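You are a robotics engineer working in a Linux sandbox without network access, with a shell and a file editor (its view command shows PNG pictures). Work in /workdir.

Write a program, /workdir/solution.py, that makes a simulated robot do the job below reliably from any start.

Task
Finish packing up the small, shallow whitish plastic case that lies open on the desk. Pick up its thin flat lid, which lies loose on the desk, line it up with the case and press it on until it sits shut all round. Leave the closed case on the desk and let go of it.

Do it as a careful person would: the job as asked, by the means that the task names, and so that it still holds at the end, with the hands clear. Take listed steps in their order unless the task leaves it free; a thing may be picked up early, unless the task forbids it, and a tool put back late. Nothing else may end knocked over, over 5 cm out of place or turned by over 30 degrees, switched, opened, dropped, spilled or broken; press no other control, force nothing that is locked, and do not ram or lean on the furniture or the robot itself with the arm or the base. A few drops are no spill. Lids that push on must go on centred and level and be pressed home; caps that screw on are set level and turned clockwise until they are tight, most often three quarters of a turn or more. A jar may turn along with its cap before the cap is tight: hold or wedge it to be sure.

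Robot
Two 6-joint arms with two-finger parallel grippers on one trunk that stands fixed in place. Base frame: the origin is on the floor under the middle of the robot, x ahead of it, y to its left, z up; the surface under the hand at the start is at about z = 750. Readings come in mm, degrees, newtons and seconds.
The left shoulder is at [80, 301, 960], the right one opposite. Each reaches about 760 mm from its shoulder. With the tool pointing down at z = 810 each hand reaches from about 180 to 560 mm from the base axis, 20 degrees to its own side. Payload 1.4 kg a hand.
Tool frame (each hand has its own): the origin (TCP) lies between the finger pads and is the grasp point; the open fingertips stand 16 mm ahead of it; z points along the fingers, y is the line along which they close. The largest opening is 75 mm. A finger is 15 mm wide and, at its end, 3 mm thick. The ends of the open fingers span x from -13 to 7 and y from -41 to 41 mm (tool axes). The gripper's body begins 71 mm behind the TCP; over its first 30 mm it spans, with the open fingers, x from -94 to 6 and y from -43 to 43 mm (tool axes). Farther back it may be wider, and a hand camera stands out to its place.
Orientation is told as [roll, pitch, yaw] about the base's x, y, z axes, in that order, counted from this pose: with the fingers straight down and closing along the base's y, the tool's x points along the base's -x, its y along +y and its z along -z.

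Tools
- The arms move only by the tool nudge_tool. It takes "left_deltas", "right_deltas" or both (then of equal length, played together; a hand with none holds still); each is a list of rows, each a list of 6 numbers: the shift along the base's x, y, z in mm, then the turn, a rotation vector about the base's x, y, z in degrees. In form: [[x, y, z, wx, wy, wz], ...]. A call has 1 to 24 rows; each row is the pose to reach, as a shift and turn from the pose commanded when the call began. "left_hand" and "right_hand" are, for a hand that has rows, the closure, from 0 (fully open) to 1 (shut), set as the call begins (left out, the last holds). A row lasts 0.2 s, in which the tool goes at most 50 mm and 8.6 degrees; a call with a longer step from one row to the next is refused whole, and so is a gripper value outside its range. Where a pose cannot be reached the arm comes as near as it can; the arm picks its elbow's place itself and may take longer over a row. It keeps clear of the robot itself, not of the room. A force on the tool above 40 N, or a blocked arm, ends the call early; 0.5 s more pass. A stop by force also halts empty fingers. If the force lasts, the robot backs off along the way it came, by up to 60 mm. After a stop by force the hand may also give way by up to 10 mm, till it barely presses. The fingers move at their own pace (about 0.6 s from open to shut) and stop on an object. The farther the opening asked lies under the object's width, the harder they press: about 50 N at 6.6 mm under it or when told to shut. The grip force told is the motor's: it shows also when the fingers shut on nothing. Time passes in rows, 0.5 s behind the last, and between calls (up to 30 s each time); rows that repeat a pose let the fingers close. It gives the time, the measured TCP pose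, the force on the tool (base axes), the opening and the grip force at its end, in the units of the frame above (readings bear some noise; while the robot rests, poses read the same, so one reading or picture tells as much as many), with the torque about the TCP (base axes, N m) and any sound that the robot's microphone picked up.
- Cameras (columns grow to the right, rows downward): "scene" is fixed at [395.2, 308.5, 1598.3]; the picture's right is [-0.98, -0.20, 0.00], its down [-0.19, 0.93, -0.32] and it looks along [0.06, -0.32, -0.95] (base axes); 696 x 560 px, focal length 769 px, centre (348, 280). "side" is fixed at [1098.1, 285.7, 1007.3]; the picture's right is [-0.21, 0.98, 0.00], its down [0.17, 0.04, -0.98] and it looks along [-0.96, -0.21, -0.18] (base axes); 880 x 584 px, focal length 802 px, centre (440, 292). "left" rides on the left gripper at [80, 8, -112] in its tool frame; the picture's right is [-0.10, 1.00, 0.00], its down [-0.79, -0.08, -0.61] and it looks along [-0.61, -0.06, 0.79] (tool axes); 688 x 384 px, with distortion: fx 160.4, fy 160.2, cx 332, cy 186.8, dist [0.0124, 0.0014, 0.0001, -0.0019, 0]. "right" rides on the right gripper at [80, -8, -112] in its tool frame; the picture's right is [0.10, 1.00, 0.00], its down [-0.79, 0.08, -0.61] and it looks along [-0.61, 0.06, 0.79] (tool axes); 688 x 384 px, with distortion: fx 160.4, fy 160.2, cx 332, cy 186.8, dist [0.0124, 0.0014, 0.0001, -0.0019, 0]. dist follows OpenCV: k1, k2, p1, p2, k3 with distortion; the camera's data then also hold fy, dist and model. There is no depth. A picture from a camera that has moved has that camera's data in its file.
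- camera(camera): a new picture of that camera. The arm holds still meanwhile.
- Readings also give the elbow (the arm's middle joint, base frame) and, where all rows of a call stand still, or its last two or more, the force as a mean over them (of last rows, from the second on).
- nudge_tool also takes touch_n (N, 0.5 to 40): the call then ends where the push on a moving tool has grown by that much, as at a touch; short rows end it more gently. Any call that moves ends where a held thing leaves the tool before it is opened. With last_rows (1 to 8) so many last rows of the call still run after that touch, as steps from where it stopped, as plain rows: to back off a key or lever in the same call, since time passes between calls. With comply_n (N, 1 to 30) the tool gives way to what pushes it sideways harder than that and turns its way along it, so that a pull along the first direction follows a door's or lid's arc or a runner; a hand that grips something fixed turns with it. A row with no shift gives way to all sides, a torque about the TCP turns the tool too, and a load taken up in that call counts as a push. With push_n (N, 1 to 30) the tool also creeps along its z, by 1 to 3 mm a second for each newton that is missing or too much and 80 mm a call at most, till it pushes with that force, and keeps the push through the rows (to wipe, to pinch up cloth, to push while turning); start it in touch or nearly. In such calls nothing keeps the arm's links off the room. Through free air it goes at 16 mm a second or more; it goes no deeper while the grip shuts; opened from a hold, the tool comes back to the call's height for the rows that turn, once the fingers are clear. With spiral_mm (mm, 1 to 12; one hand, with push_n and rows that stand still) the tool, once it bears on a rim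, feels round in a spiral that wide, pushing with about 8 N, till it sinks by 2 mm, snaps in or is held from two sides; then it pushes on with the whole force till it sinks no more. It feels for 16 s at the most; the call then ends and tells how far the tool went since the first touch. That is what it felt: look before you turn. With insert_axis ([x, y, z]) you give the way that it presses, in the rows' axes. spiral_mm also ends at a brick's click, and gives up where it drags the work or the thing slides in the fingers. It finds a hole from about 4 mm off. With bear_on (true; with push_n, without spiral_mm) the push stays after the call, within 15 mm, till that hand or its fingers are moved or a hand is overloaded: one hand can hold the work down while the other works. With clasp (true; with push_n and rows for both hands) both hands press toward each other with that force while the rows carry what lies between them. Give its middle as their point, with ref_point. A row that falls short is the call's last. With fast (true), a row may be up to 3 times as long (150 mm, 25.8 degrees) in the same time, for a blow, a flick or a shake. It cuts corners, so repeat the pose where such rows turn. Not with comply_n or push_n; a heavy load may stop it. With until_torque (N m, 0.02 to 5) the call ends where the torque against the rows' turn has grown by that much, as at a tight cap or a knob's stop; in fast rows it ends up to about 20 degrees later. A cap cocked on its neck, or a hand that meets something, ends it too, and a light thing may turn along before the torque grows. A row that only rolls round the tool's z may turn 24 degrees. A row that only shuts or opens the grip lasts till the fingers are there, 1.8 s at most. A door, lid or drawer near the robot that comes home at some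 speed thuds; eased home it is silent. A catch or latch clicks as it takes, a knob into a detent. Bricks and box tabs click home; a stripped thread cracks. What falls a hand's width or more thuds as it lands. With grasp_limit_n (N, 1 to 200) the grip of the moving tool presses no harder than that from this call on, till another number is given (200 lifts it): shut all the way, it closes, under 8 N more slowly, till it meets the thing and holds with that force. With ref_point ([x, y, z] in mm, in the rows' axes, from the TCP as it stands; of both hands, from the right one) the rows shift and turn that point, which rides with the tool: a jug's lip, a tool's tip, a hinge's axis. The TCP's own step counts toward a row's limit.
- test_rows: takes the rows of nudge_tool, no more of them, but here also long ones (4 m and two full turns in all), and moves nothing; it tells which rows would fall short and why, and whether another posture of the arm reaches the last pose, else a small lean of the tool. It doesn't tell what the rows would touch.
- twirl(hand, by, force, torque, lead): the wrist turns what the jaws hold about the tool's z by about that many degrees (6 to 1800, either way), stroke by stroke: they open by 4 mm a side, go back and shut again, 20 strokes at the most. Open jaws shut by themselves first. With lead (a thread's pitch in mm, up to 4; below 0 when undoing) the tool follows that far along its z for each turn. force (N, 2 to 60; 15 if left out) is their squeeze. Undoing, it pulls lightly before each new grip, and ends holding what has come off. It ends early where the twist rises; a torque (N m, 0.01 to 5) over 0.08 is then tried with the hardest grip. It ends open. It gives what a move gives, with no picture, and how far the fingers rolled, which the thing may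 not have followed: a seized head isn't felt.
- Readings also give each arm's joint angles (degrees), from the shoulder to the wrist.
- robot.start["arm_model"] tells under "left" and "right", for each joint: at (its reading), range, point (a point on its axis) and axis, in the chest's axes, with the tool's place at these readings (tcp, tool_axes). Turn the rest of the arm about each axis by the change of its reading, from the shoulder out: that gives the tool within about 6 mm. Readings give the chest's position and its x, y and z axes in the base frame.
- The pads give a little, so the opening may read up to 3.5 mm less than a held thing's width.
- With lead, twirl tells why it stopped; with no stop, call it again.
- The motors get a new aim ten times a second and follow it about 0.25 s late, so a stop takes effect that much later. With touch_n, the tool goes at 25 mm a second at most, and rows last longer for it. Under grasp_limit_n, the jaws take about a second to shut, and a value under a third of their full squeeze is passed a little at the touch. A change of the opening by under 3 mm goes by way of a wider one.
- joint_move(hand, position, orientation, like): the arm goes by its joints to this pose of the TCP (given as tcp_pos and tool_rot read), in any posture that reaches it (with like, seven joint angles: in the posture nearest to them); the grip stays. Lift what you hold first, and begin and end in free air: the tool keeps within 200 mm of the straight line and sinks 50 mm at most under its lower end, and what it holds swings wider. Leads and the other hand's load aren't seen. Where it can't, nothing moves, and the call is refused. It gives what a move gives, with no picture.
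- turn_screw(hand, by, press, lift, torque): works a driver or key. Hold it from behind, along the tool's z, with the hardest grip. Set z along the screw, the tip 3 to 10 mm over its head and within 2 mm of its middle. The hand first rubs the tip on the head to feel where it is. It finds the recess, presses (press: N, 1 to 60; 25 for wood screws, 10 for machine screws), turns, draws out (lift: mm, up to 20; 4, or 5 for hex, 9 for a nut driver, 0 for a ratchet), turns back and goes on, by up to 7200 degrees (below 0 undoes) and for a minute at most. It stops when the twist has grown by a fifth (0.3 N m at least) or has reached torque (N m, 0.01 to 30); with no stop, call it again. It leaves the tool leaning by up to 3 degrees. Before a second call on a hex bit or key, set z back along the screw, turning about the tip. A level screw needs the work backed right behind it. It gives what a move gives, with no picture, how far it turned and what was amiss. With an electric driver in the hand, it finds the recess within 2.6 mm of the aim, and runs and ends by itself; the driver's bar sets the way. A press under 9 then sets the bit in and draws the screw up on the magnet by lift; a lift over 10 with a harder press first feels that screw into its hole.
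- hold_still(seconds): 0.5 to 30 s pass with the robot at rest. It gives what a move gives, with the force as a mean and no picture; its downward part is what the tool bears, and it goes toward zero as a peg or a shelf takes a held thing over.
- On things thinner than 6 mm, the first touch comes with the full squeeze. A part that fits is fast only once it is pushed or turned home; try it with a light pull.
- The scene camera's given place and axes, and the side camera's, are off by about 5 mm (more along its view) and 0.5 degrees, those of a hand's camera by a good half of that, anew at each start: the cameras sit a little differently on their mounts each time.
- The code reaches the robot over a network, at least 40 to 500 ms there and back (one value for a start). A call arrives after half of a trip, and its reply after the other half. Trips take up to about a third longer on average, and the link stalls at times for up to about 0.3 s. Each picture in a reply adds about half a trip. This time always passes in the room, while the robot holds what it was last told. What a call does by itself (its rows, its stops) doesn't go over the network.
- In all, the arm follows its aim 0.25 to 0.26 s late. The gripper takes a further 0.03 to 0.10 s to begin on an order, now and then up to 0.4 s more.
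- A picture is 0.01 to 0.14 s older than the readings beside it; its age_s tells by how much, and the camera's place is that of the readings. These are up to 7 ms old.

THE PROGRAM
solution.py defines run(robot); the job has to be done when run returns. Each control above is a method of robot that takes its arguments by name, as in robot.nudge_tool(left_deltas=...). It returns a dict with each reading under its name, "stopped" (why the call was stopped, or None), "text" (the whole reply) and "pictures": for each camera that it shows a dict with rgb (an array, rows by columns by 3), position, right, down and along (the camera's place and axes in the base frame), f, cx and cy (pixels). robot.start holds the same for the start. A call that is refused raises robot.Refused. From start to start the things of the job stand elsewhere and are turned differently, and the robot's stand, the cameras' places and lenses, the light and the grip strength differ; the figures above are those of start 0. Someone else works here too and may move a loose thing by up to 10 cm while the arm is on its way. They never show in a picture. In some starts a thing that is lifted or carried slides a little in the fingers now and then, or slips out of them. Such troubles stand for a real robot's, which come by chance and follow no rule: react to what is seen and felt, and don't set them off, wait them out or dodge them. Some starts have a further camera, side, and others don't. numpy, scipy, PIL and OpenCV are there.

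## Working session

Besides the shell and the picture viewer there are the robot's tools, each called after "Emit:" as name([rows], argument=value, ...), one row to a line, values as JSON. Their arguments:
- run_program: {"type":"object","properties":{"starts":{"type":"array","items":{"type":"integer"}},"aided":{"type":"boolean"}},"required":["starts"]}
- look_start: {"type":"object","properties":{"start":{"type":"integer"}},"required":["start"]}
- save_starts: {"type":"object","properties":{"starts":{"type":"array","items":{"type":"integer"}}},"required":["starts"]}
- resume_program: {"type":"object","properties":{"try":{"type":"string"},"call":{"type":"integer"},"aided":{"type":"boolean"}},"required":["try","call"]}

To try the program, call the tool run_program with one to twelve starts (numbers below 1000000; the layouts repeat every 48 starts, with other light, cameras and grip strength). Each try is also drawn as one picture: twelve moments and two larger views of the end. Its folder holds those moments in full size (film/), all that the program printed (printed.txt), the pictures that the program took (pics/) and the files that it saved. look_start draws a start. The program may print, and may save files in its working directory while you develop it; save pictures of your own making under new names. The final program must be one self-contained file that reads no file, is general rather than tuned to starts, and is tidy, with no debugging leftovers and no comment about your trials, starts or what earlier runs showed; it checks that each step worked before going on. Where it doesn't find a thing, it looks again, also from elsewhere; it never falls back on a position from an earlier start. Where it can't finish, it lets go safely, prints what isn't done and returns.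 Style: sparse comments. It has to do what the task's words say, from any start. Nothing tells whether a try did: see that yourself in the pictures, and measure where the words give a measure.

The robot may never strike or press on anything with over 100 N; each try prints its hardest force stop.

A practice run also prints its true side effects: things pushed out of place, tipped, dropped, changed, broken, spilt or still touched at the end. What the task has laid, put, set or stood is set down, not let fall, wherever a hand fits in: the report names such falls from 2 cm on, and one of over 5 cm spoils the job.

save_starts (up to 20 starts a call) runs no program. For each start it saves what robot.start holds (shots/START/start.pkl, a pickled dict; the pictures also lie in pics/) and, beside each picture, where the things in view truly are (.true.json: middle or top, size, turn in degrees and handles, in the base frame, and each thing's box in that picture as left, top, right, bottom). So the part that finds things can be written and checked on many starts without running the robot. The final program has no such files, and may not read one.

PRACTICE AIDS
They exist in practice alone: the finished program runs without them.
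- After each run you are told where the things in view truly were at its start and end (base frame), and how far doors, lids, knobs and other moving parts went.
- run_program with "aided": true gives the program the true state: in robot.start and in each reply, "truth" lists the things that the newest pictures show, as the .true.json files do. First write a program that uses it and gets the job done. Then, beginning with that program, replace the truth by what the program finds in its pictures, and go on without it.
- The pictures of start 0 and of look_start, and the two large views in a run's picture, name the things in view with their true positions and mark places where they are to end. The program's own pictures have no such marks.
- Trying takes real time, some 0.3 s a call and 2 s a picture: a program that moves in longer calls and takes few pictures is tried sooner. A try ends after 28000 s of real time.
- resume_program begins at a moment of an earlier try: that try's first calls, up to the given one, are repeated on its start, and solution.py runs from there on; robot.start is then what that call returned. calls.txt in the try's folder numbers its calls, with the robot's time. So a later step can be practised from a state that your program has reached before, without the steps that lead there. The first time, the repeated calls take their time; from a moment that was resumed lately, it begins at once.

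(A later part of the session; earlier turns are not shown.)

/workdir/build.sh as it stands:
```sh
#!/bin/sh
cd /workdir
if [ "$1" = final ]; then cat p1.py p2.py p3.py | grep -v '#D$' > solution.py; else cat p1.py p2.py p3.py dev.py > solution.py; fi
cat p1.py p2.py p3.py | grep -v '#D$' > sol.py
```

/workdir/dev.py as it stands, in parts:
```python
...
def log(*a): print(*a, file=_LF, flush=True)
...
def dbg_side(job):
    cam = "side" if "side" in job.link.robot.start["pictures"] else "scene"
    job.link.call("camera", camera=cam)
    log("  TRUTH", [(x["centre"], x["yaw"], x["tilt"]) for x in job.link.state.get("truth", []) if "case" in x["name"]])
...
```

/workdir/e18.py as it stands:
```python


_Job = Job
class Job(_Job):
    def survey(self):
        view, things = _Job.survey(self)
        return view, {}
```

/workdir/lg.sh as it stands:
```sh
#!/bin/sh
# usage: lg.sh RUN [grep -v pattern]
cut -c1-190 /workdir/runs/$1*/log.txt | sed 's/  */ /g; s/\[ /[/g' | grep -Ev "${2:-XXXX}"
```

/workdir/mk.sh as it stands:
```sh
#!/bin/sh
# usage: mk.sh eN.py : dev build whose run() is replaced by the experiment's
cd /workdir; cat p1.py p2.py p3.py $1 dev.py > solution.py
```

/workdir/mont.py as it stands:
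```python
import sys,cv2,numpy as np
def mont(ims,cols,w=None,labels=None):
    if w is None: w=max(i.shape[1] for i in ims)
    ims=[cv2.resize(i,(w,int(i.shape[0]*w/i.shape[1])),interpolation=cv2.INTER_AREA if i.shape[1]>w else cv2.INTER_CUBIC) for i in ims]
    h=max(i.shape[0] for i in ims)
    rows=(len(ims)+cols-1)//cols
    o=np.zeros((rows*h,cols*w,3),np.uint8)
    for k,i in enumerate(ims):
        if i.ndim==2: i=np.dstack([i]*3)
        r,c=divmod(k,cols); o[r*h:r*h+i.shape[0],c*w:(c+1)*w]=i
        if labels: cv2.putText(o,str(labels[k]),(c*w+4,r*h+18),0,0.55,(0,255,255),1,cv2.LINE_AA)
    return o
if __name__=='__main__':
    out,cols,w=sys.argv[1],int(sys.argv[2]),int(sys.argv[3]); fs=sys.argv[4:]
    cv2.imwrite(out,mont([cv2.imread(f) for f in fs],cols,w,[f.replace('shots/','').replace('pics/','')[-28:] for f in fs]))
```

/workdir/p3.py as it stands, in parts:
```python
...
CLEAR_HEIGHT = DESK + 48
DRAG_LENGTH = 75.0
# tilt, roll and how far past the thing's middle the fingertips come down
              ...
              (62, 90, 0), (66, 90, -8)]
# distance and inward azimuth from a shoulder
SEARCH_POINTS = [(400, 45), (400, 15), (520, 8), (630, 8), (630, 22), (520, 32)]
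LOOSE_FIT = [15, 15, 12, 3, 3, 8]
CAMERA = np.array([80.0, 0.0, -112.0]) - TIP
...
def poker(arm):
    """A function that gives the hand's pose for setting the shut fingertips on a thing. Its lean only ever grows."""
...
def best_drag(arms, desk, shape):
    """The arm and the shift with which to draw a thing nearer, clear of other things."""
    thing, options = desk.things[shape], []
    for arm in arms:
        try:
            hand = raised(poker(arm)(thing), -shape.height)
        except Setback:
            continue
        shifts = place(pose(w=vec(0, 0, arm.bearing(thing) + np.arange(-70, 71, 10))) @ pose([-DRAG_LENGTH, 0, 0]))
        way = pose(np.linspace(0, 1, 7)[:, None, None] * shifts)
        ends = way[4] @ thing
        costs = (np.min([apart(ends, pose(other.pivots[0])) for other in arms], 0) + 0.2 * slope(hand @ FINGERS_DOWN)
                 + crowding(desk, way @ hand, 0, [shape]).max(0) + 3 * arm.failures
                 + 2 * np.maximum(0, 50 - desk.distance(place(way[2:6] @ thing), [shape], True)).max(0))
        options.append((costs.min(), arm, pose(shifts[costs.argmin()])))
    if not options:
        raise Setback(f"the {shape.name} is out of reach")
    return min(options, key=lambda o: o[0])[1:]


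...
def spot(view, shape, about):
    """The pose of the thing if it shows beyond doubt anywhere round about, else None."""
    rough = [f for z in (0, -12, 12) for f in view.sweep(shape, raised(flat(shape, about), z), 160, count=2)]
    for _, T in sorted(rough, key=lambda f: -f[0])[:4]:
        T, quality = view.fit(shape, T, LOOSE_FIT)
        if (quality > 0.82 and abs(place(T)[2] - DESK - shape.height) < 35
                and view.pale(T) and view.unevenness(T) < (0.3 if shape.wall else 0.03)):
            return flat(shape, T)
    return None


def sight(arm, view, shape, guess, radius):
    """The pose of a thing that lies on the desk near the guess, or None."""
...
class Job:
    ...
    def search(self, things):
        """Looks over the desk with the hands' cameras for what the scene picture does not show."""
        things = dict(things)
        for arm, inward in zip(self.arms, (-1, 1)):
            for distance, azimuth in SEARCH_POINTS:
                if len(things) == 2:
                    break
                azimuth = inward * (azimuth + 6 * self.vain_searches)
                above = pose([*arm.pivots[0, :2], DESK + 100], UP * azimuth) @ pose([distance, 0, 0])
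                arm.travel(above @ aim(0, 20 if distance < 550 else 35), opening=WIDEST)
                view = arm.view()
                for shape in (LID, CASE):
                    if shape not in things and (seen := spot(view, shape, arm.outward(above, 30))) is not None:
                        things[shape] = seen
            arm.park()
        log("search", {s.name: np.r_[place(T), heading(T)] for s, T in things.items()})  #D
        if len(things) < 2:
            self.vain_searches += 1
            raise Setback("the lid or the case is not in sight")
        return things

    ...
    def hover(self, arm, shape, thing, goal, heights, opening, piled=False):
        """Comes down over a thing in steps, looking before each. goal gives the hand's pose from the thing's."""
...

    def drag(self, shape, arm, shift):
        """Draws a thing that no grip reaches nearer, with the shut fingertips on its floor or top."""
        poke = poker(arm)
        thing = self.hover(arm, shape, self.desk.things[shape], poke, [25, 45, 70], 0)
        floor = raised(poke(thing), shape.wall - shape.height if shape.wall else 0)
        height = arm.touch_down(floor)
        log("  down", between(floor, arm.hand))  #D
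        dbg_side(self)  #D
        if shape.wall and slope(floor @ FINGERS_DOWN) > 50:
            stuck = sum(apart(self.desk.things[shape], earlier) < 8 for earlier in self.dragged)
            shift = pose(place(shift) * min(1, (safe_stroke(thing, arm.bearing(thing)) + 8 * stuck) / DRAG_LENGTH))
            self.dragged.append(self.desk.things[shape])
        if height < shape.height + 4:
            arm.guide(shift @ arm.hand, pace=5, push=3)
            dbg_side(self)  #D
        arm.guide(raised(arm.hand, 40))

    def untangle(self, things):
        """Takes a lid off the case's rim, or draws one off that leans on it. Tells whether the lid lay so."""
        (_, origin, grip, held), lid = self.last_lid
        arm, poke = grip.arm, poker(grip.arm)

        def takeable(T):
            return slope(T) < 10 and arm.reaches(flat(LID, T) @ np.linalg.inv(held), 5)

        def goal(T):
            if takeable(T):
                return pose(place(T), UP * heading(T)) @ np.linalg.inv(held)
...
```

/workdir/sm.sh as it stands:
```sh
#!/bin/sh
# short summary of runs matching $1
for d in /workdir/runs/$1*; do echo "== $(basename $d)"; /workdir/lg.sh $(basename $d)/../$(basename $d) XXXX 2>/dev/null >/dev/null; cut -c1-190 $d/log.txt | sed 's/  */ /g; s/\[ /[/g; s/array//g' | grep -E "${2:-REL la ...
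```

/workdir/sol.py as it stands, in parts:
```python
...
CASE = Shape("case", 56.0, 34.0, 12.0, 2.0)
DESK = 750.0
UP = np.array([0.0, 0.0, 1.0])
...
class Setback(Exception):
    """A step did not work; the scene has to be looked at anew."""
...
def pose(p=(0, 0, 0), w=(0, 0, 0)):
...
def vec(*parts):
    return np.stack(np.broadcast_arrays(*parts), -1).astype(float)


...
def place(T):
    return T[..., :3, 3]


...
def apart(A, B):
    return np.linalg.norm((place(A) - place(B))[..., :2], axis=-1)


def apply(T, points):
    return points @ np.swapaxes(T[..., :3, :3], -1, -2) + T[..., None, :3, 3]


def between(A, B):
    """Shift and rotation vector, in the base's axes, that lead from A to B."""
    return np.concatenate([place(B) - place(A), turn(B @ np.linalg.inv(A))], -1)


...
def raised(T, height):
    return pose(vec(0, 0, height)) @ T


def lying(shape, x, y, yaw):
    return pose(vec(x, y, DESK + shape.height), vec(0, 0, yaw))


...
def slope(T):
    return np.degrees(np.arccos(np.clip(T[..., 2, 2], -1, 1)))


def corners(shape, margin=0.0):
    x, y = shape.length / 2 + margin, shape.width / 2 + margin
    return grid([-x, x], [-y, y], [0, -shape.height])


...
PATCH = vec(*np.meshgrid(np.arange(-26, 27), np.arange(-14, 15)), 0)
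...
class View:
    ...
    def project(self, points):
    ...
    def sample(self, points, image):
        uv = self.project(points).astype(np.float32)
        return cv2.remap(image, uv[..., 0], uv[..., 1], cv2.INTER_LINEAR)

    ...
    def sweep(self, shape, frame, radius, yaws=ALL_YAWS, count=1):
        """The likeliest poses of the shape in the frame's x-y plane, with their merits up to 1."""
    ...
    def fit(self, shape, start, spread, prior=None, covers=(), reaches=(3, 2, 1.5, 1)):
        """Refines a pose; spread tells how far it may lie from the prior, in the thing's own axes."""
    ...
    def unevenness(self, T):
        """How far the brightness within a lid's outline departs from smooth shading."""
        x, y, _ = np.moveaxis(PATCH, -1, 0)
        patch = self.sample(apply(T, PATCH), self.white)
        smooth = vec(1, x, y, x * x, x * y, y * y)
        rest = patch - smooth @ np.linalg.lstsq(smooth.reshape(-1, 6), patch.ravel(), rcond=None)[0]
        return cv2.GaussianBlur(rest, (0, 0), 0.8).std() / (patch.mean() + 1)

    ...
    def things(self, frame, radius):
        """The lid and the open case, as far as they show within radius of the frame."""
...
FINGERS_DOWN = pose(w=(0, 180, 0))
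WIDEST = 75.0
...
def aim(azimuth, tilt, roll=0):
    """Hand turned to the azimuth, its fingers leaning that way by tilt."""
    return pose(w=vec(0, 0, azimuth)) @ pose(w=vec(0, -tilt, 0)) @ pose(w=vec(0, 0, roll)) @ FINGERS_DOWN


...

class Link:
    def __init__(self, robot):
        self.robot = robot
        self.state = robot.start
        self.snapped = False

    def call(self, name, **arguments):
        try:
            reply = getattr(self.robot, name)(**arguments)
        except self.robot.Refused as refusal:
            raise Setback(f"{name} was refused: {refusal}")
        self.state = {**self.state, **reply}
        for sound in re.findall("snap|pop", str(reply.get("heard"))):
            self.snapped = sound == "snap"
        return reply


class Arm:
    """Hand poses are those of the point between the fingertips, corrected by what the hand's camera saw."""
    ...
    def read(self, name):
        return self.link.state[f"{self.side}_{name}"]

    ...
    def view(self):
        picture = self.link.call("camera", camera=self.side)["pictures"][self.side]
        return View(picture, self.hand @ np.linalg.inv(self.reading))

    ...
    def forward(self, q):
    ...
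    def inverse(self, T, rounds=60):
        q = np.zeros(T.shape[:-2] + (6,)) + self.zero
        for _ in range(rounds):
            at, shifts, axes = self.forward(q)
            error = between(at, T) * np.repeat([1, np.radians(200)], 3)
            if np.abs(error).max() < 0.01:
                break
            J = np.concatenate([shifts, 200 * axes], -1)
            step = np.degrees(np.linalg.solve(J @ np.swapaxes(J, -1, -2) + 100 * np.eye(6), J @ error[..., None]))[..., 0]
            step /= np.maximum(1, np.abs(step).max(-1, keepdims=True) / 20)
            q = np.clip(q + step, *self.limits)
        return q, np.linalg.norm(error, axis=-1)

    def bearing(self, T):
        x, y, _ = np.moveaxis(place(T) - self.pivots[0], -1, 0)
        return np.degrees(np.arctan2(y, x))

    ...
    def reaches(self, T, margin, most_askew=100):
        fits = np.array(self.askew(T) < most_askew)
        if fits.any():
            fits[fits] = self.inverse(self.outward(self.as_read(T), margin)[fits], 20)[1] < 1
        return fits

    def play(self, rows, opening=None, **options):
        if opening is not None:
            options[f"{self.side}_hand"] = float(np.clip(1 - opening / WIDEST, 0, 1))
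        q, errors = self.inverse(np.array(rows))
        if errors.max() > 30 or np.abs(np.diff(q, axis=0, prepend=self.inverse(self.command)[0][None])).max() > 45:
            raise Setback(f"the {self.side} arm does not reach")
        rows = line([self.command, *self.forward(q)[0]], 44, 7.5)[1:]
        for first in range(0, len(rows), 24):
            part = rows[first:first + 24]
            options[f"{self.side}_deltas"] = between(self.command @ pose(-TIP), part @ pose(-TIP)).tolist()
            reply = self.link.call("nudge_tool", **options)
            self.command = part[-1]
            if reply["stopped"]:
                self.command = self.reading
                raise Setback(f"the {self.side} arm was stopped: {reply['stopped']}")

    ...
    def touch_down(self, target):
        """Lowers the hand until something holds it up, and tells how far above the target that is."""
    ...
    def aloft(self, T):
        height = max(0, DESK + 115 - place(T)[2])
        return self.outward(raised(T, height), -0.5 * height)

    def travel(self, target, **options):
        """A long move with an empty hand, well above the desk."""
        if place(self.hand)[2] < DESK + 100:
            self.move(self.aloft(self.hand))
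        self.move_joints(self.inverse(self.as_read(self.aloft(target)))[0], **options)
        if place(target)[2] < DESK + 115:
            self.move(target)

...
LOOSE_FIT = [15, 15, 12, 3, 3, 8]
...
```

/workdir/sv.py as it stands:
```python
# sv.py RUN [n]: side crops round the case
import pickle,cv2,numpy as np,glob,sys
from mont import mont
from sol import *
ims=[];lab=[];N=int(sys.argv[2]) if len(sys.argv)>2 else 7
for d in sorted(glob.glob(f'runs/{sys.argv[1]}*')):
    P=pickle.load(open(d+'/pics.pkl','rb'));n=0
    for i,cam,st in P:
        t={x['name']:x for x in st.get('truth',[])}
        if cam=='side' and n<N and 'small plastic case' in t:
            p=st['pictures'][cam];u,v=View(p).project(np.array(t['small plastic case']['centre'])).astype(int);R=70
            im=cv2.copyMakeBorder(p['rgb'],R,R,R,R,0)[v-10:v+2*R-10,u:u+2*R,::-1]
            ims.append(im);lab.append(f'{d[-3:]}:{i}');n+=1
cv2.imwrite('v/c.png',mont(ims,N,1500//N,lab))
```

```bash
cd /workdir && python3 - <<'E'
s=open('p3.py').read()
s=s.replace('''# distance and inward azimuth from a shoulder
SEARCH_POINTS = [(400, 45), (400, 15), (520, 8), (630, 8), (630, 22), (520, 32)]
''','''# distance and inward azimuth from a shoulder, and the hand's tilt
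SEARCH_POINTS = [(400, 45, 20), (400, 15, 20), (510, 8, 20), (615, 8, 42), (615, 22, 42), (510, 32, 20)]
''')
s=s.replace('''            for distance, azimuth in SEARCH_POINTS:
                if len(things) == 2:
                    break
                azimuth = inward * (azimuth + 6 * self.vain_searches)
                above = pose([*arm.pivots[0, :2], DESK + 100], UP * azimuth) @ pose([distance, 0, 0])
                arm.travel(above @ aim(0, 20 if distance < 550 else 35), opening=WIDEST)
''','''            for distance, azimuth, tilt in SEARCH_POINTS:
                azimuth = inward * (azimuth + 6 * self.vain_searches)
                above = pose([*arm.pivots[0, :2], DESK + 100], UP * azimuth) @ pose([distance, 0, 0])
                if len(things) == 2 or not arm.reaches(above @ aim(0, tilt), -20):
                    continue
                arm.travel(above @ aim(0, tilt), opening=WIDEST)
''')
open('p3.py','w').write(s)
s=open('p2.py').read()
s=s.replace('''            raise Setback(f"the {self.side} arm does not reach")''','''            self.failures += 1
            raise Setback(f"the {self.side} arm does not reach")''')
open('p2.py','w').write(s)
E
./build.sh dev; python3 - <<'E'
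import pickle,types
from sol import *
np.set_printoptions(precision=1,suppress=True,linewidth=200)
d=pickle.load(open('shots/26/start.pkl','rb'));job=Job(types.SimpleNamespace(start=d));arm=job.arms[0]
for dist,az,t in SEARCH_POINTS:
    T=pose([*arm.pivots[0,:2],DESK+100],-UP*az)@pose([dist,0,0])@aim(0,t)
    print(dist,az,arm.inverse(T),arm.inverse(arm.aloft(T))[1])
for t in(30,40,45,50):
    print(t,[max(r for r in range(450,760,5) if arm.reaches(pose([*arm.pivots[0,:2],DESK+h])@pose([r,0,0])@aim(0,t),0)) for h in(0,30,60,80,100,115)])
E
```

```text
400 45 (array([ 45. ,  23.3, 102.4,  34.2,  90. ,  -0. ]), np.float64(0.0035898261939028148)) 0.0017113224648734738
400 15 (array([ 15. ,  23.3, 102.4,  34.2,  90. ,  -0. ]), np.float64(0.0055595106681119435)) 0.0018837190126884602
510 8 (array([ 8. , 48.5, 61.5, 50. , 90. , -0. ]), np.float64(0.0015502286833079244)) 0.0010627945137752417
615 8 (array([ 8. , 53.3, 60.6, 24.1, 90. , -0. ]), np.float64(0.0009775134778911686)) 0.0005762556567828815
615 22 (array([22. , 53.3, 60.6, 24.1, 90. , -0. ]), np.float64(0.0006556351186040896)) 0.00939755682347497
510 32 (array([32. , 48.5, 61.5, 50. , 90. , -0. ]), np.float64(0.011022867341303859)) 0.006135336943903792
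30 [615, 610, 605, 600, 595, 595]
40 [655, 655, 650, 650, 645, 640]
45 [675, 675, 670, 670, 665, 660]
50 [695, 695, 690, 690, 685, 685]
```

```bash
cd /workdir && python3 t3.py "[0,1,7,9,13,21,29,31]" > a.txt; python3 - <<'E'
s=open('p2.py').read()
old=s[s.index("            J = np.concatenate([shifts, 200 * axes], -1)"):s.index("            step /= np.maximum")]
new='''            J = np.concatenate([shifts, 200 * axes], -1)
            pull = J @ error[..., None]
            free = np.where(pull > 0, (q < self.limits[1])[..., None], (q > self.limits[0])[..., None])
            J = J * free
            step = np.degrees(np.linalg.solve(J @ np.swapaxes(J, -1, -2) + 100 * np.eye(6), pull * free))[..., 0]
'''
s=s.replace(old,new).replace("if errors.max() > 30 or","if errors.max() > 15 or")
open('p2.py','w').write(s)
E
./build.sh dev; python3 - <<'E'
import pickle,types
from sol import *
np.set_printoptions(precision=1,suppress=True,linewidth=200)
d=pickle.load(open('shots/26/start.pkl','rb'));job=Job(types.SimpleNamespace(start=d));arm=job.arms[0]
for r in(615,620,625,630,640,660):
    T=pose([*arm.pivots[0,:2],DESK+100])@pose([r,0,0])@aim(0,35);q,e=arm.inverse(T);print(r,q,round(e,1),between(T,arm.forward(q)[0]),round(arm.inverse(T,20)[1],1))
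E
python3 t3.py "[0,1,7,9,13,21,29,31]" > b.txt; diff <(sed 's/ [0-9]*s$//' a.txt) <(sed 's/ [0-9]*s$//' b.txt); cat b.txt
```

```text
615 [ 0.  63.4 38.  43.5 90.  -0. ] 0.0 [-0. -0. -0.  0. -0.  0.] 0.0
620 [ 0.  66.4 32.2 46.3 90.  -0. ] 0.0 [-0. -0. -0.  0. -0.  0.] 0.0
625 [ 0.  68.6 28.  48.1 90.  -0. ] 1.3 [-0.8 -0.  -0.2  0.  -0.3  0. ] 1.3
630 [ 0.  68.4 28.  47.9 90.  -0. ] 70.4 [-4.6 -0.   2.6  0.  -0.7  0. ] 70.4
640 [ 0.  78.8 28.  57.5 90.  -0. ] 22.1 [ -87.1   -0.  -112.3   -0.    19.3    0. ] 22.1
660 [ 0.  78.4 28.  55.8 90.  -0. ] 30.8 [ -97.8   -0.  -107.5   -0.    17.2    0. ] 30.8
1,3c1,3
< 0 [520.  -9.][590. 227.] | case ll18>[450.  45.] t-14 a15 | CLOSE rw20 a0
< 1 [431. -85.][677.  23.] | drag l [-68.  31.] | case lw42>[480. -15.] t64 a52 | CLOSE rw12 a20
< 7 [478. -43.][724.  58.] | drag l [-70.  26.] | case ll45>[480.  60.] t-24 a20 | CLOSE rw22 a0
---
> 0 [520.  -9.][590. 227.] | case ll18>[450.  45.] t-14 a15 | CLOSE rw18 a0
> 1 [431. -85.][677.  23.] | drag l [-68.  31.] | case lw39>[480. -15.] t64 a51 | CLOSE rw12 a20
> 7 [478. -43.][724.  58.] | drag l [-70.  26.] | case ll45>[510. 105.] t2 a0 | CLOSE ll18 a0
5c5
< 13 [505. -89.][660. -64.] | case rw42>[ 495. -180.] t5 a0 | CLOSE rw8 a0
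---
> 13 [505. -89.][660. -64.] | case rw42>[ 495. -180.] t5 a0 | CLOSE rw6 a0
8c8
< 31 [544. -47.][748. 175.] | drag l [-74. -13.] | case lw45>[540. 105.] t-32 a0 | lid rw21>[405. -90.] t-74 a60 | CLOSE lw14 a0
---
> 31 [544. -47.][748. 175.] | drag l [-71. -25.] | case lw45>[540. 105.] t-32 a0 | lid rw18>[405. -90.] t-74 a60 | CLOSE lw14 a0
0 [520.  -9.][590. 227.] | case ll18>[450.  45.] t-14 a15 | CLOSE rw18 a0 5s
1 [431. -85.][677.  23.] | drag l [-68.  31.] | case lw39>[480. -15.] t64 a51 | CLOSE rw12 a20 8s
7 [478. -43.][724.  58.] | drag l [-70.  26.] | case ll45>[510. 105.] t2 a0 | CLOSE ll18 a0 8s
9 missing
13 [505. -89.][660. -64.] | case rw42>[ 495. -180.] t5 a0 | CLOSE rw6 a0 5s
21 [480.  31.][612. 277.] | case lw21>[495. 120.] t-30 a0 | CLOSE lw6 a0 6s
29 [513.  -9.][740.  68.] | drag l [-71.  24.] | drag l [-71.  24.] | case ll36>[540. -90.] t-31 a7 | CLOSE rw18 a20 7s
31 [544. -47.][748. 175.] | drag l [-71. -25.] | case lw45>[540. 105.] t-32 a0 | lid rw18>[405. -90.] t-74 a60 | CLOSE lw14 a0 14s
```

```bash
cd /workdir && python3 - <<'E'
s=open('p2.py').read()
old=s[s.index("            J = np.concatenate([shifts, 200 * axes], -1)"):s.index("            step /= np.maximum")]
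new='''            J = np.concatenate([shifts, 200 * axes], -1)
            step = damped_step(J, error)
            stopped = np.where(step > 0, q >= self.limits[1], q <= self.limits[0])
            if stopped.any():
                step = damped_step(J * ~stopped[..., None], error)
'''
s=s.replace(old,new)
s=s.replace('''class Link:''','''def damped_step(J, error):
    return np.degrees(np.linalg.solve(J @ np.swapaxes(J, -1, -2) + 100 * np.eye(6), J @ error[..., None]))[..., 0]


class Link:''')
open('p2.py','w').write(s)
E
./build.sh dev; cat p1.py bak/p2_ctx3.py p3.py | grep -v '#D$' > sol_old.py; python3 - <<'E'
import pickle,types
from sol import *
import sol_old
np.set_printoptions(precision=1,suppress=True,linewidth=200)
d=pickle.load(open('shots/26/start.pkl','rb'));job=Job(types.SimpleNamespace(start=d));arm=job.arms[0];old=sol_old.Job(types.SimpleNamespace(start=d)).arms[0]
for r in(615,620,625,630,640,660):
    T=pose([*arm.pivots[0,:2],DESK+100])@pose([r,0,0])@aim(0,35);q,e=arm.inverse(T);print(r,q,round(e,1),between(T,arm.forward(q)[0]),round(arm.inverse(T,20)[1],1))
R=np.arange(450,760.)
for t in(10,20,30,40,45,50):
    print(t,[[R[a.reaches(pose([*arm.pivots[0,:2],DESK+h])@pose(vec(R,0,0))@aim(az,t),0)].max() for a in(old,arm)] for h,az in((0,0),(60,0),(0,40))])
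E
```

```text
615 [ 0.  63.4 38.  43.5 90.  -0. ] 0.0 [-0. -0. -0.  0. -0.  0.] 0.0
620 [ 0.  66.4 32.2 46.3 90.  -0. ] 0.0 [-0. -0. -0.  0. -0.  0.] 0.0
625 [ 0.  68.6 28.  48.1 90.  -0. ] 1.3 [-0.8 -0.  -0.2  0.  -0.3  0. ] 1.3
630 [ 0.  68.8 28.  47.2 90.  -0. ] 4.3 [-2.6 -0.  -0.6  0.  -1.   0. ] 4.3
640 [ 0.  69.2 28.  45.4 90.  -0. ] 10.3 [-6.2 -0.  -1.5  0.  -2.3  0. ] 10.3
660 [ 0.  70.1 28.  41.9 90.  -0. ] 22.3 [-13.6  -0.   -3.1   0.   -5.    0. ] 22.3
10 [[np.float64(526.0), np.float64(527.0)], [np.float64(516.0), np.float64(517.0)], [np.float64(527.0), np.float64(528.0)]]
20 [[np.float64(571.0), np.float64(573.0)], [np.float64(562.0), np.float64(564.0)], [np.float64(561.0), np.float64(563.0)]]
30 [[np.float64(616.0), np.float64(618.0)], [np.float64(608.0), np.float64(610.0)], [np.float64(595.0), np.float64(597.0)]]
40 [[np.float64(659.0), np.float64(660.0)], [np.float64(653.0), np.float64(655.0)], [np.float64(628.0), np.float64(629.0)]]
45 [[np.float64(678.0), np.float64(680.0)], [np.float64(674.0), np.float64(676.0)], [np.float64(643.0), np.float64(644.0)]]
50 [[np.float64(697.0), np.float64(698.0)], [np.float64(694.0), np.float64(695.0)], [np.float64(657.0), np.float64(659.0)]]
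```

```bash
cd /workdir && ./mk.sh e18.py
```

```text
(no output)
```

Emit:
run_program(starts=[26,13], aided=true)

```text
start 26: the program ran to its end; ended at 1324 s after 534 calls; force stops 0; side effects: card box tipped; card box was pushed out of place; picture: runs/038_start26/film.png
truly, at the start (base frame, mm): small plastic case middle [735.0, 99.0, 756.0], turned 98.0 degrees; plastic case lid middle [509.0, -14.0, 752.0], turned -135.0 degrees; pen middle [608.0, -184.0, 755.0], turned -65.0 degrees; stubby screwdriver middle [665.0, -113.0, 766.0], turned -25.0 degrees
truly, at the end (base frame, mm): small plastic case middle [666.0, 114.0, 767.0], turned 98.0 degrees; kitchen scale tare button middle [218.0, -537.0, 769.0], slid to -0.0 (shut 0.0, open 2.0); kitchen scale middle [318.0, -559.0, 759.0], turned -135.0 degrees; cereal bowl middle [566.0, -509.0, 784.0], turned -135.0 degrees; drive dock middle [516.0, -658.0, 776.0], turned -135.0 degrees
truly, parts that move: kitchen scale tare button slides from 0 (shut) to 2 (open) mm: -0 at the start, -0 to -0 on the way, -0 at the end; dock copy button slides from 0 (shut) to 2 (open) mm: -0 at the start, -0 to -0 on the way, -0 at the end; dock power button slides from 0 (shut) to 2 (open) mm: -0 at the start, -0 to -0 on the way, -0 at the end; left control key slides from 0 (shut) to 4 (open) mm: -0 at the start, -0 to -0 on the way, -0 at the end; system key slides from 0 (shut) to 4 (open) mm: -0 at the start, -0 to -0 on the way, -0 at the end; left alt key slides from 0 (shut) to 4 (open) mm: -0 at the start, -0 to -0 on the way, -0 at the end; left shift key slides from 0 (shut) to 4 (open) mm: -0 at the start, -0 to -0 on the way, -0 at the end; z key slides from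 0 (shut) to 4 (open) mm: -0 at the start, -0 to -0 on the way, -0 at the end
Setback: the case is not where it was.
Setback: the case is not where it was.
Setback: the case is not where it was.
Setback: the planned grip does not reach.
Setback: the case is not where it was.
Setback: the case is not where it was.
Setback: the case is not where it was.
Setback: the case is not where it was.
Setback: the case is not where it was.
Setback: the planned grip does not reach.
Setback: the case is not where it was.
Setback: the case is not where it was.
Setback: the case is not where it was.
Setback: the case is not where it was.
Setback: the case is not where it was.
Not done: the lid is not pressed onto the case.

start 13: the program ran to its end; ended at 392 s after 197 calls; force stops 0; side effects: none; picture: runs/038_start13/film.png
truly, at the start (base frame, mm): small plastic case middle [663.0, -60.0, 756.0], turned 10.0 degrees; plastic case lid middle [509.0, -85.0, 752.0], turned -135.0 degrees; pen middle [608.0, -255.0, 755.0], turned -65.0 degrees; stubby screwdriver middle [665.0, -184.0, 766.0], turned -25.0 degrees
truly, at the end (base frame, mm): small plastic case middle [455.0, -32.0, 756.0], turned 37.0 degrees; kitchen scale tare button middle [218.0, -607.0, 769.0], slid to -0.0 (shut 0.0, open 2.0); kitchen scale middle [318.0, -629.0, 759.0], turned -135.0 degrees; cereal bowl middle [566.0, -580.0, 784.0], turned -135.0 degrees; dock power button middle [525.0, -680.0, 802.0], slid to -0.0 (shut 0.0, open 2.0); drive dock middle [516.0, -728.0, 776.0], turned -135.0 degrees; pen middle [608.0, -255.0, 755.0], turned -65.0 degrees; computer mouse middle [686.0, -431.0, 769.0], turned -129.0 degrees
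truly, parts that move: kitchen scale tare button slides from 0 (shut) to 2 (open) mm: -0 at the start, -0 to -0 on the way, -0 at the end; dock power button slides from 0 (shut) to 2 (open) mm: -0 at the start, -0 to -0 on the way, -0 at the end; dock copy button slides from 0 (shut) to 2 (open) mm: -0 at the start, -0 to -0 on the way, -0 at the end; left control key slides from 0 (shut) to 4 (open) mm: -0 at the start, -0 to -0 on the way, -0 at the end; system key slides from 0 (shut) to 4 (open) mm: -0 at the start, -0 to -0 on the way, -0 at the end; left alt key slides from 0 (shut) to 4 (open) mm: -0 at the start, -0 to -0 on the way, -0 at the end; space key slides from 0 (shut) to 4 (open) mm: -0 at the start, -0 to -0 on the way, -0 at the end; z key slides from 0 (shut) to 4 (open) mm: -0 at the start, -0 to -0 on the way, -0 at the end
The case is shut.
```

```bash
cd /workdir; ./sm.sh 038_start26 'search|SETB|reloc|drag|direct|TRUTH|down' | cut -c1-95 | uniq -c | head -48; ./sm.sh 038_start13 'search|SETB|reloc|drag|direct' | cut -c1-95
```

```text
      1 == 038_start26
      1 search {'case': ([533. , 317.7, 762. , 125.7]), 'lid': ([510.3, -13.5, 755. , 41.2])}
      1 relocate case left [2. 6. -0.] [540. 150. 762.] 92.64257639243654
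      1 SETBACK the case is not where it was
      1 search {'case': ([538.3, 319.4, 762. , 126. ]), 'lid': ([511. , -13.8, 755. , 42.7])}
      1 relocate case left [3. 6. -0.] [495. 75. 762.] 62.64474840636683
      1 SETBACK the case is not where it was
      1 search {'case': ([733.6, 103.1, 762. , 95.1]), 'lid': ([510.5, -13.6, 755. , 41.7])}
      1 drag case
      1  down [1.7 -0.9 0.7 -0.2 -0.5 0. ]
      1  TRUTH [([735.0, 99.0, 756.0], 97.0, 0), ([509.0, -14.0, 752.0], -135.0, 0)]
      1  TRUTH [([715.0, 104.0, 756.0], 98.0, 1), ([509.0, -14.0, 752.0], -135.0, 0)]
      1 search {'case': ([712.3, 105.4, 762. , 96.3]), 'lid': ([509.8, -16.9, 755. , 43.1])}
      1 drag case
      1  down [4.7 -1.6 5.8 -0.3 -1.5 -0.2]
      1  TRUTH [([718.0, 104.0, 756.0], 98.0, 0), ([509.0, -14.0, 752.0], -135.0, 0)]
      1  TRUTH [([697.0, 110.0, 756.0], 99.0, 1), ([509.0, -14.0, 752.0], -135.0, 0)]
      1 search {'case': ([700.2, 111.1, 762. , 97.7]), 'lid': ([511.8, -16.1, 755. , 43.7])}
      1 drag case
      1  down [2.4 3.8 7.9 1.1 -1.6 0.2]
      1  TRUTH [([699.0, 112.0, 756.0], 99.0, 0), ([509.0, -14.0, 752.0], -135.0, 0)]
      1  TRUTH [([677.0, 109.0, 767.0], 100.0, 90), ([509.0, -14.0, 752.0], -135.0, 0)]
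      1 search {'case': ([688.7, 113.9, 762. , 94.8]), 'lid': ([511.4, -16.6, 755. , 43.8])}
      1 drag case
      1  down [2.8 3.6 9.1 1.1 -1.5 -0.1]
      1  TRUTH [([688.0, 115.0, 756.0], 96.0, 0), ([509.0, -14.0, 752.0], -135.0, 0)]
      1  TRUTH [([667.0, 114.0, 767.0], 98.0, 90), ([509.0, -14.0, 752.0], -135.0, 0)]
      1 search {'case': ([671.3, 111.9, 762. , 91.9]), 'lid': ([510.7, -16.5, 755. , 43.3])}
      1 relocate case left [3. 45. -4.5] [465. 75. 762.] 42.80445543216639
      1 SETBACK the case is not where it was
      1 search {'case': ([640.4, 116.7, 762. , 90. ]), 'lid': ([490.7, -5.9, 755. , 43.8])}
      1 relocate case left [3. 27. -0.] [540. 105. 762.] 67.88638860316053
      1 SETBACK the planned grip does not reach
      1 search {'case': ([675.8, 110.9, 762. , 93.3]), 'lid': ([515.9, -18. , 755. , 42.6])}
      1 drag case
      1 SETBACK the case is not where it was
      1 search {'lid': ([509.7, -11.7, 755. , 42.1]), 'case': ([530.8, 328.1, 762. , 126.5])}
      1 relocate case left [3. 6. -0.] [495. 75. 762.] 62.64474840636683
      1 SETBACK the case is not where it was
      1 search {'lid': ([508.6, -12.1, 755. , 42.2]), 'case': ([668.6, 118.5, 762. , 92. ])}
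      1 relocate case left [3. 42. -3.] [570. 105. 762.] 69.07174996539601
      1 SETBACK the case is not where it was
      1 search {'lid': ([495.1, 1.5, 755. , 40.8]), 'case': ([602.5, 132.2, 762. , 65.9])}
      1 relocate case left [3. 18. -0.] [555. 105. 762.] 68.4946177405289
      1 SETBACK the case is not where it was
      1 search {'case': ([603.7, 130.9, 762. , 68.4]), 'lid': ([495. , 0.9, 755. , 42.5])}
      1 relocate case left [3. 18. -0.] [555. 105. 762.] 68.4946177405289
      1 SETBACK the case is not where it was
== 038_start13
search {'lid': ([509.3, -77.3, 755. , 46.3]), 'case': ([658.4, -49.1, 762. , 7.7])}
relocate case right [0. 42. -6.] [510. -165. 762.] 16.691065298620995
search {'lid': ([508.1, -76.2, 755. , 46.7]), 'case': ([508.6, -160.4, 762. , 14.6])}
relocate case right [1. 6. -0.] [450. -150. 762.] 1.029632880407618
search {'lid': ([508.6, -76. , 755. , 46.9]), 'case': ([439. , -135.2, 762. , -3.3])}
relocate case right [1. 6. -0.] [435. -30. 762.] 15.751068907789938
search {'lid': ([509.8, -77.1, 755. , 48.4]), 'case': ([440.4, -47.5, 762. , 11.4])}
relocate case left [3. 12. -0.] [450. -15. 762.] 36.15560629150878
search {'lid': ([541. , -99.8, 755. , 47.7]), 'case': ([466.2, -24.3, 762. , 36.1])}
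direct right [0. 14. -0.] 61
```

```bash
cd /workdir && python3 - <<'E'
import pickle
from sol import *
np.set_printoptions(precision=2,suppress=True,linewidth=200)
P=pickle.load(open('runs/038_start26/pics.pkl','rb'))
for i in(1,2,3):
    _,cam,st=P[i];v=View(st['pictures'][cam])
    rough=[f for z in (0,-12,12) for f in v.sweep(CASE,raised(lying(CASE,533,317,0),z),60,count=1)]
    for m,T in rough:
        T,q=v.fit(CASE,T,LOOSE_FIT)
        if q>.7:
            p=v.sample(apply(T,PATCH),v.rgb);print(i,round(m,2),round(q,2),place(T),slope(T).round(1),v.unevenness(T).round(2),np.percentile(p.min(-1)/(p.max(-1)+1),30));im=st['pictures'][cam]['rgb'][...,::-1].copy()
            cv2.polylines(im,[v.project(apply(T,corners(CASE)[[0,2,6,4]])).astype(np.int32)],True,(0,0,255),1)
a=P[0][2]['pictures']['scene']['rgb'][...,::-1]
cv2.imwrite('v/c.png',cv2.resize(im[:260,150:600],None,fx=1.5,fy=1.5))
E
python3 sv.py 038_start26 8; cp v/c.png v/d.png
```

```text
2 0.42 0.82 [532.62 317.69 777.13] 15.2 0.25 0.7523975
```

View /workdir/v/d.png

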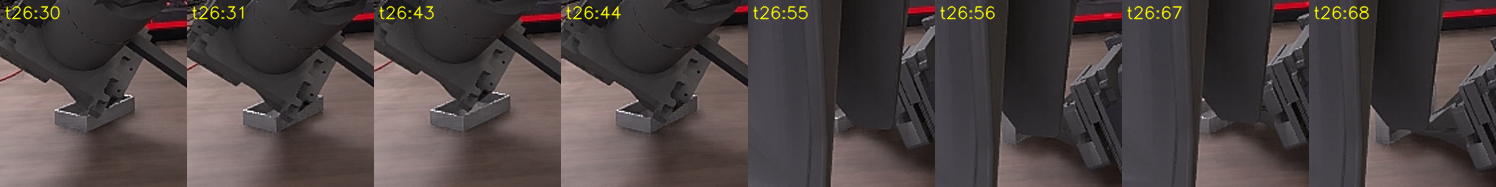

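```bash
cd /workdir && python3 - <<'E'
import pickle,cv2,numpy as np
P=pickle.load(open('runs/038_start26/pics.pkl','rb'))
print([(P[i][2]['left_opening'],P[i][2]['right_opening'],P[i][2]['right_tcp_pos']) for i in(30,55)])
cv2.imwrite('v/c.png',np.hstack([P[i][2]['pictures']['side']['rgb'][60:560,60:760,::-1] for i in(30,55)]))
E
./lg.sh 038_start26 | awk '/^drag/{n++} n==3' | sed -n 1,18p | cut -c1-110
```

```text
[(0.1, 74.9, [276.6, -451.9, 955.0]), (75.2, 0.1, [675.9, 118.1, 780.6])]
drag case
 r t340.7 [688.9 58.3 870.1] lag [-1.8 -2.8 4. 0.4 0.3 -0.3] Fz 2.1 op 0.1
 r t341.9 [678.5 96.4 868.8] lag [-1.1 -1.4 3.8 -0. 0.4 -0. ] Fz 1.1 op 0.1
 r t343.2 [692.6 106.4 842.3] lag [-0.9 -0.3 10.3 0.7 -0.5 -0.1] Fz 2.8 op 0.1
 [pic 52 right t343.2]
 sight case rough 0.99 q 1.0 [701.3 120.1 777.7] [-3. -2.4 99. ]
 off [-1.8 9.4 -64.9 -0.8 -2.9 0.8] level 2
 r t345.9 [689.6 114.8 808.1] lag [0.1 -2.3 6.1 0.4 0.1 -0.1] Fz 3.8 op 0.1
 [pic 53 right t345.9]
 sight case rough 1.0 q 1.0 [695.9 122.4 762.3] [0. -0.1 99. ]
 off [-0.4 3.1 -45.8 0. 0. 0.3] level 1
 r t348.2 [688.9 117.8 786.4] lag [1.7 -2.9 4.5 0.1 0.2 -0.6] Fz 2.9 op 0.1
 [pic 54 right t348.2]
 sight case rough 0.99 q 1.0 [695.7 123. 762. ] [0. -0.3 99.3]
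 off [0.1 0.6 -24.4 0.3 -0.4 0. ] level 0
 r t351.9 [691.3 122.2 759.9] lag [5.6 1.9 21.7 1.7 -2. -0.3] Fz 8.1 op 0.1
 down [2.4 3.8 7.9 1.1 -1.6 0.2]
 [pic 55 side t351.9]
```

View /workdir/v/c.png

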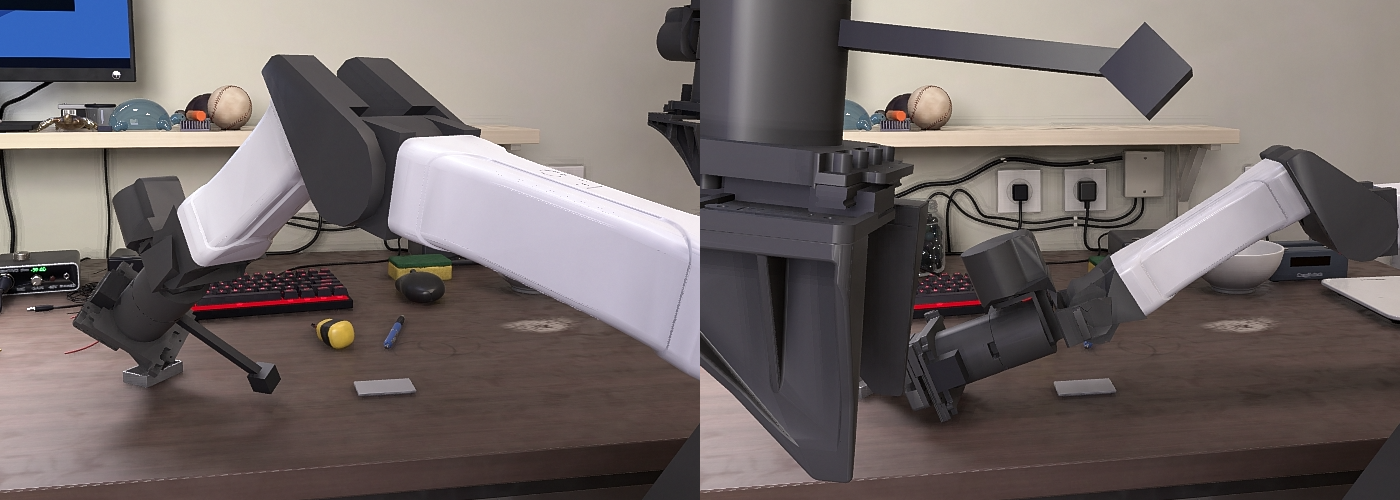

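```bash
cd /workdir && ./sm.sh 03[34] '^drag|^ down \[[^t]*$|TRUTH' | grep -v '^==' | awk '/^drag/{printf "\n";next}/down/{printf "%s ",$0;next}{split($0,a,/[][(),]+/);printf "| %s %s y%s t%s ",a[2],a[3],a[5],a[6]}' | grep -v '^ down \[[^]]*\] | 7[0-9.]* *1[67]' | sed 's/\.0//g; s/  */ /g' | cut -c1-110 | head -50
```

```text
 down [3.9 -0.9 4.1 -0.3 -1.1 0. ] | 737 57 y -106 t 0 | 719 63 y -105 t 25 
 down [1.7 0.6 0.7 -0.5 -0.7 0.2] | 719 63 y -105 t 0 | 700 70 y -105 t 2 
 down [4.4 -0.7 2.6 -0.3 -1.2 0.4] | 698 71 y -105 t 0 | 684 75 y -105 t 1 
 down [3.4 -1.5 0.9 -0.4 -0.9 0.1] | 683 76 y -105 t 0 | 623 95 y -110 t 7 
 down [4.9 0.1 1.2 -0.3 -1. 0.2] | 702 41 y -141 t 0 | 688 47 y -143 t 4 
 down [3.3 -1.4 3.1 -0.3 -1.1 0. ] | 688 47 y -143 t 0 | 675 51 y -143 t 1 
 down [4. -2.8 3.2 -0.3 -1.4 -0.1] | 675 51 y -143 t 0 | 665 55 y -143 t 1 
 down [4.4 -2. 4.7 -0.4 -1.1 -0.2] | 665 55 y -143 t 0 | 613 69 y -144 t 8 
 down [1.6 -3. 0.3 -0.3 -0.8 -0.3] | 718 52 y 66 t 0 | 701 58 y 67 t 1 
 down [2.3 -1.5 0.3 -0.3 -0.5 -0. ] | 703 58 y 67 t 0 | 689 62 y 67 t 1 
 down [1.8 -1.6 0.4 -0. -0.5 -0.2] | 690 62 y 67 t 0 | 633 83 y 66 t 10 
 down [2.8 1. 1.3 -0.2 -0.7 0.1] | 719 52 y 66 t 0 | 701 58 y 67 t 4 
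 down [2.1 0.1 -2.6 -0.1 -0.2 -0. ] | 701 58 y 67 t 0 | 644 80 y 66 t 10 
 down [3.5 -0. 0.6 0. -1. 0. ] | 736 99 y 97 t 0 | 718 104 y 99 t 2 
 down [1.6 -1.5 -1. -0.2 -0.5 -0.1] | 701 109 y 100 t 0 | 646 125 y 100 t 10 
 down [2.8 0.4 1.5 -0.1 -0.6 0.1] | 737 58 y -106 t 0 | 719 63 y -105 t 13 
 down [2. -2.5 -0.5 -0.5 -0.6 -0.3] | 718 64 y -105 t 0 | 699 69 y -105 t 2 
 down [3.4 -2.5 3. -0.5 -1.2 -0.1] | 702 68 y -106 t 0 | 689 73 y -106 t 0 
 down [2.9 -0.1 0.2 -0.1 -0.6 -0. ] | 692 71 y -105 t 0 | 638 90 y -110 t 52 
 down [4.9 -1.7 4.3 -0.4 -1.3 0.1] | 696 83 y 26 t 0 | 641 100 y 22 t 0 
 down [5.4 -0.7 1.6 -0. -1. -0. ] | 724 159 y 11 t 0 | 723 159 y 11 t 0 
 down [3. -0.7 1.2 -0.4 -0.9 0.3] | 723 159 y 11 t 0 | 723 158 y 11 t 0 
 down [3.2 -1.5 1.2 0.1 -0.8 -0.1] | 723 158 y 11 t 0 | 722 157 y 11 t 0 
 down [2.7 1.3 -7.1 -0.1 -0.3 0.1] | 699 41 y -142 t 0 | 699 41 y -142 t 0 
 down [4.7 -2.1 5.8 -0.6 -1.3 -0.2] | 699 41 y -142 t 0 | 683 46 y -142 t 1 
 down [5.6 -2.2 5.1 -0.7 -1.8 -0.1] | 682 46 y -142 t 0 | 670 50 y -142 t 1 
 down [4.9 -0.6 5.5 -0.5 -1.2 0. ] | 669 51 y -143 t 0 | 657 55 y -142 t 1 
 down [5.9 -1.7 5.2 -0.6 -1.2 0.1] | 660 53 y -143 t 0 | 606 76 y -140 t 3 
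 down [4.5 1.5 2.1 0.3 -1.1 -0.2] | 681 -75 y -135 t 0 | 641 -110 y -138 t 2 
 down [3.4 -1.7 4.4 -0.3 -1.2 -0.2] | 737 57 y -106 t 0 | 716 64 y -106 t 36 
 down [3.3 -1.9 1.3 -0.3 -1.2 0. ] | 692 73 y -106 t 0 | 633 92 y -110 t 7 
 down [5.1 -0.7 3.2 -0.4 -1.2 0.2] | 708 182 y 6 t 0 | 659 187 y -4 t 3 
 down [3.9 -0.5 2.4 -0.3 -0.9 -0.1] | 696 43 y -142 t 0 | 676 51 y -143 t 1 
 down [5.2 -1.7 3.9 -0.3 -1.1 0. ] | 675 52 y -143 t 0 | 659 57 y -142 t 2 
 down [5.3 -2.4 3.6 -0.6 -1.3 -0. ] | 660 57 y -143 t 0 | 604 59 y -139 t 0 
 down [2.8 -1.3 1.1 -0.3 -0.7 -0. ] | 685 20 y -49 t 0 | 669 27 y -48 t 1 
 down [1.1 -1.4 1. -0.1 -0.6 0.1] | 710 148 y 10 t 0 | 685 116 y 9 t 3 
```

```bash
cd /workdir && python3 - <<'E'
s=open('p3.py').read()
s=s.replace("DRAG_LENGTH = 75.0","DRAG_LENGTH = 64.0")
s=s.replace('''        costs = (np.min([apart(ends, pose(other.pivots[0])) for other in arms], 0) + 0.2 * slope(hand @ FINGERS_DOWN)
''','''        costs = (np.min([apart(ends, pose(other.pivots[0])) for other in arms], 0)
                 + np.interp(slope(hand @ FINGERS_DOWN), [0, 49, 66], [0, 10, 80])
''')
a=s.index('    def drag(self');b=s.index('    def untangle(self')
s=s[:a]+'''    def drag(self, shape, arm, shift):
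        """Draws a thing that no grip reaches nearer, with the shut fingertips on its floor or top."""
        poke = poker(arm)
        thing = self.hover(arm, shape, self.desk.things[shape], poke, [25, 45, 70], 0)
        floor = raised(poke(thing), shape.wall - shape.height if shape.wall else 0)
        height = arm.touch_down(floor)
        log("  down", between(floor, arm.hand), round(slope(floor @ FINGERS_DOWN)))  #D
        dbg_side(self)  #D
        if height > shape.height + 4:
            raise Setback(f"the fingers did not get down on the {shape.name}")
        if shape.wall and slope(floor @ FINGERS_DOWN) > 50:
            stuck = sum(apart(self.desk.things[shape], earlier) < 8 for earlier in self.dragged)
            shift = pose(place(shift) * min(1, (safe_stroke(thing, arm.bearing(thing)) + 8 * stuck) / DRAG_LENGTH))
            self.dragged.append(self.desk.things[shape])
        arm.guide(shift @ raised(arm.hand, -np.clip(height, 1, 5)), pace=5, push=3)
        dbg_side(self)  #D
        arm.guide(raised(arm.hand, 40))
        if shape.wall and sight(arm, arm.view(), shape, shift @ thing, 35) is None:
            # The case may stand on its wall: a stroke back that passes over a flat case tips it onto its floor.
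            log("RIGHTING")  #D
            back = raised(floor, 24)
            front = pose(place(shift) * (1 + 30 / np.linalg.norm(place(shift)))) @ back
            arm.guide(raised(front, 16), front, back, pace=6)
            dbg_side(self)  #D
            arm.guide(raised(arm.hand, 30))

'''+s[b:]
s=s.replace("quality > 0.82 and abs(place(T)[2] - DESK - shape.height) < 35","quality > 0.82 and slope(T) < 12 and abs(place(T)[2] - DESK - shape.height) < 35")
s=s.replace('''    for _, T in sorted(rough, key=lambda f: -f[0])[:4]:
        T, quality = view.fit(shape, T, LOOSE_FIT)
        if (quality > 0.82 and slope(T) < 12 and abs(place(T)[2] - DESK - shape.height) < 35
''','''    for merit, T in sorted(rough, key=lambda f: -f[0])[:4]:
        T, quality = view.fit(shape, T, LOOSE_FIT)
        if (merit > 0.6 and quality > 0.82 and slope(T) < 12 and abs(place(T)[2] - DESK - shape.height) < 35
''')
open('p3.py','w').write(s)
E
cat > e19.py <<'E'


class Stop(Exception): pass
_guide = Arm.guide
def guide(self, *targets, pace=8, push=0.0):
    if push == 3:
        return _guide(self, raised(targets[0], 5), pace=pace)
    return _guide(self, *targets, pace=pace, push=push)
Arm.guide = guide
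def safe_stroke(case, bearing): return 64
_Job = Job
class Job(_Job):
    def drag(self, *a):
        _Job.drag(self, *a)
        dbg_side(self)
        raise Stop
_run0 = run
def run(robot):
    try: _run0(robot)
    except Stop: pass
E
./mk.sh e19.py;  cat p1.py p2.py p3.py | grep -v '#D$' > sol.py
```

```text
(no output)
```

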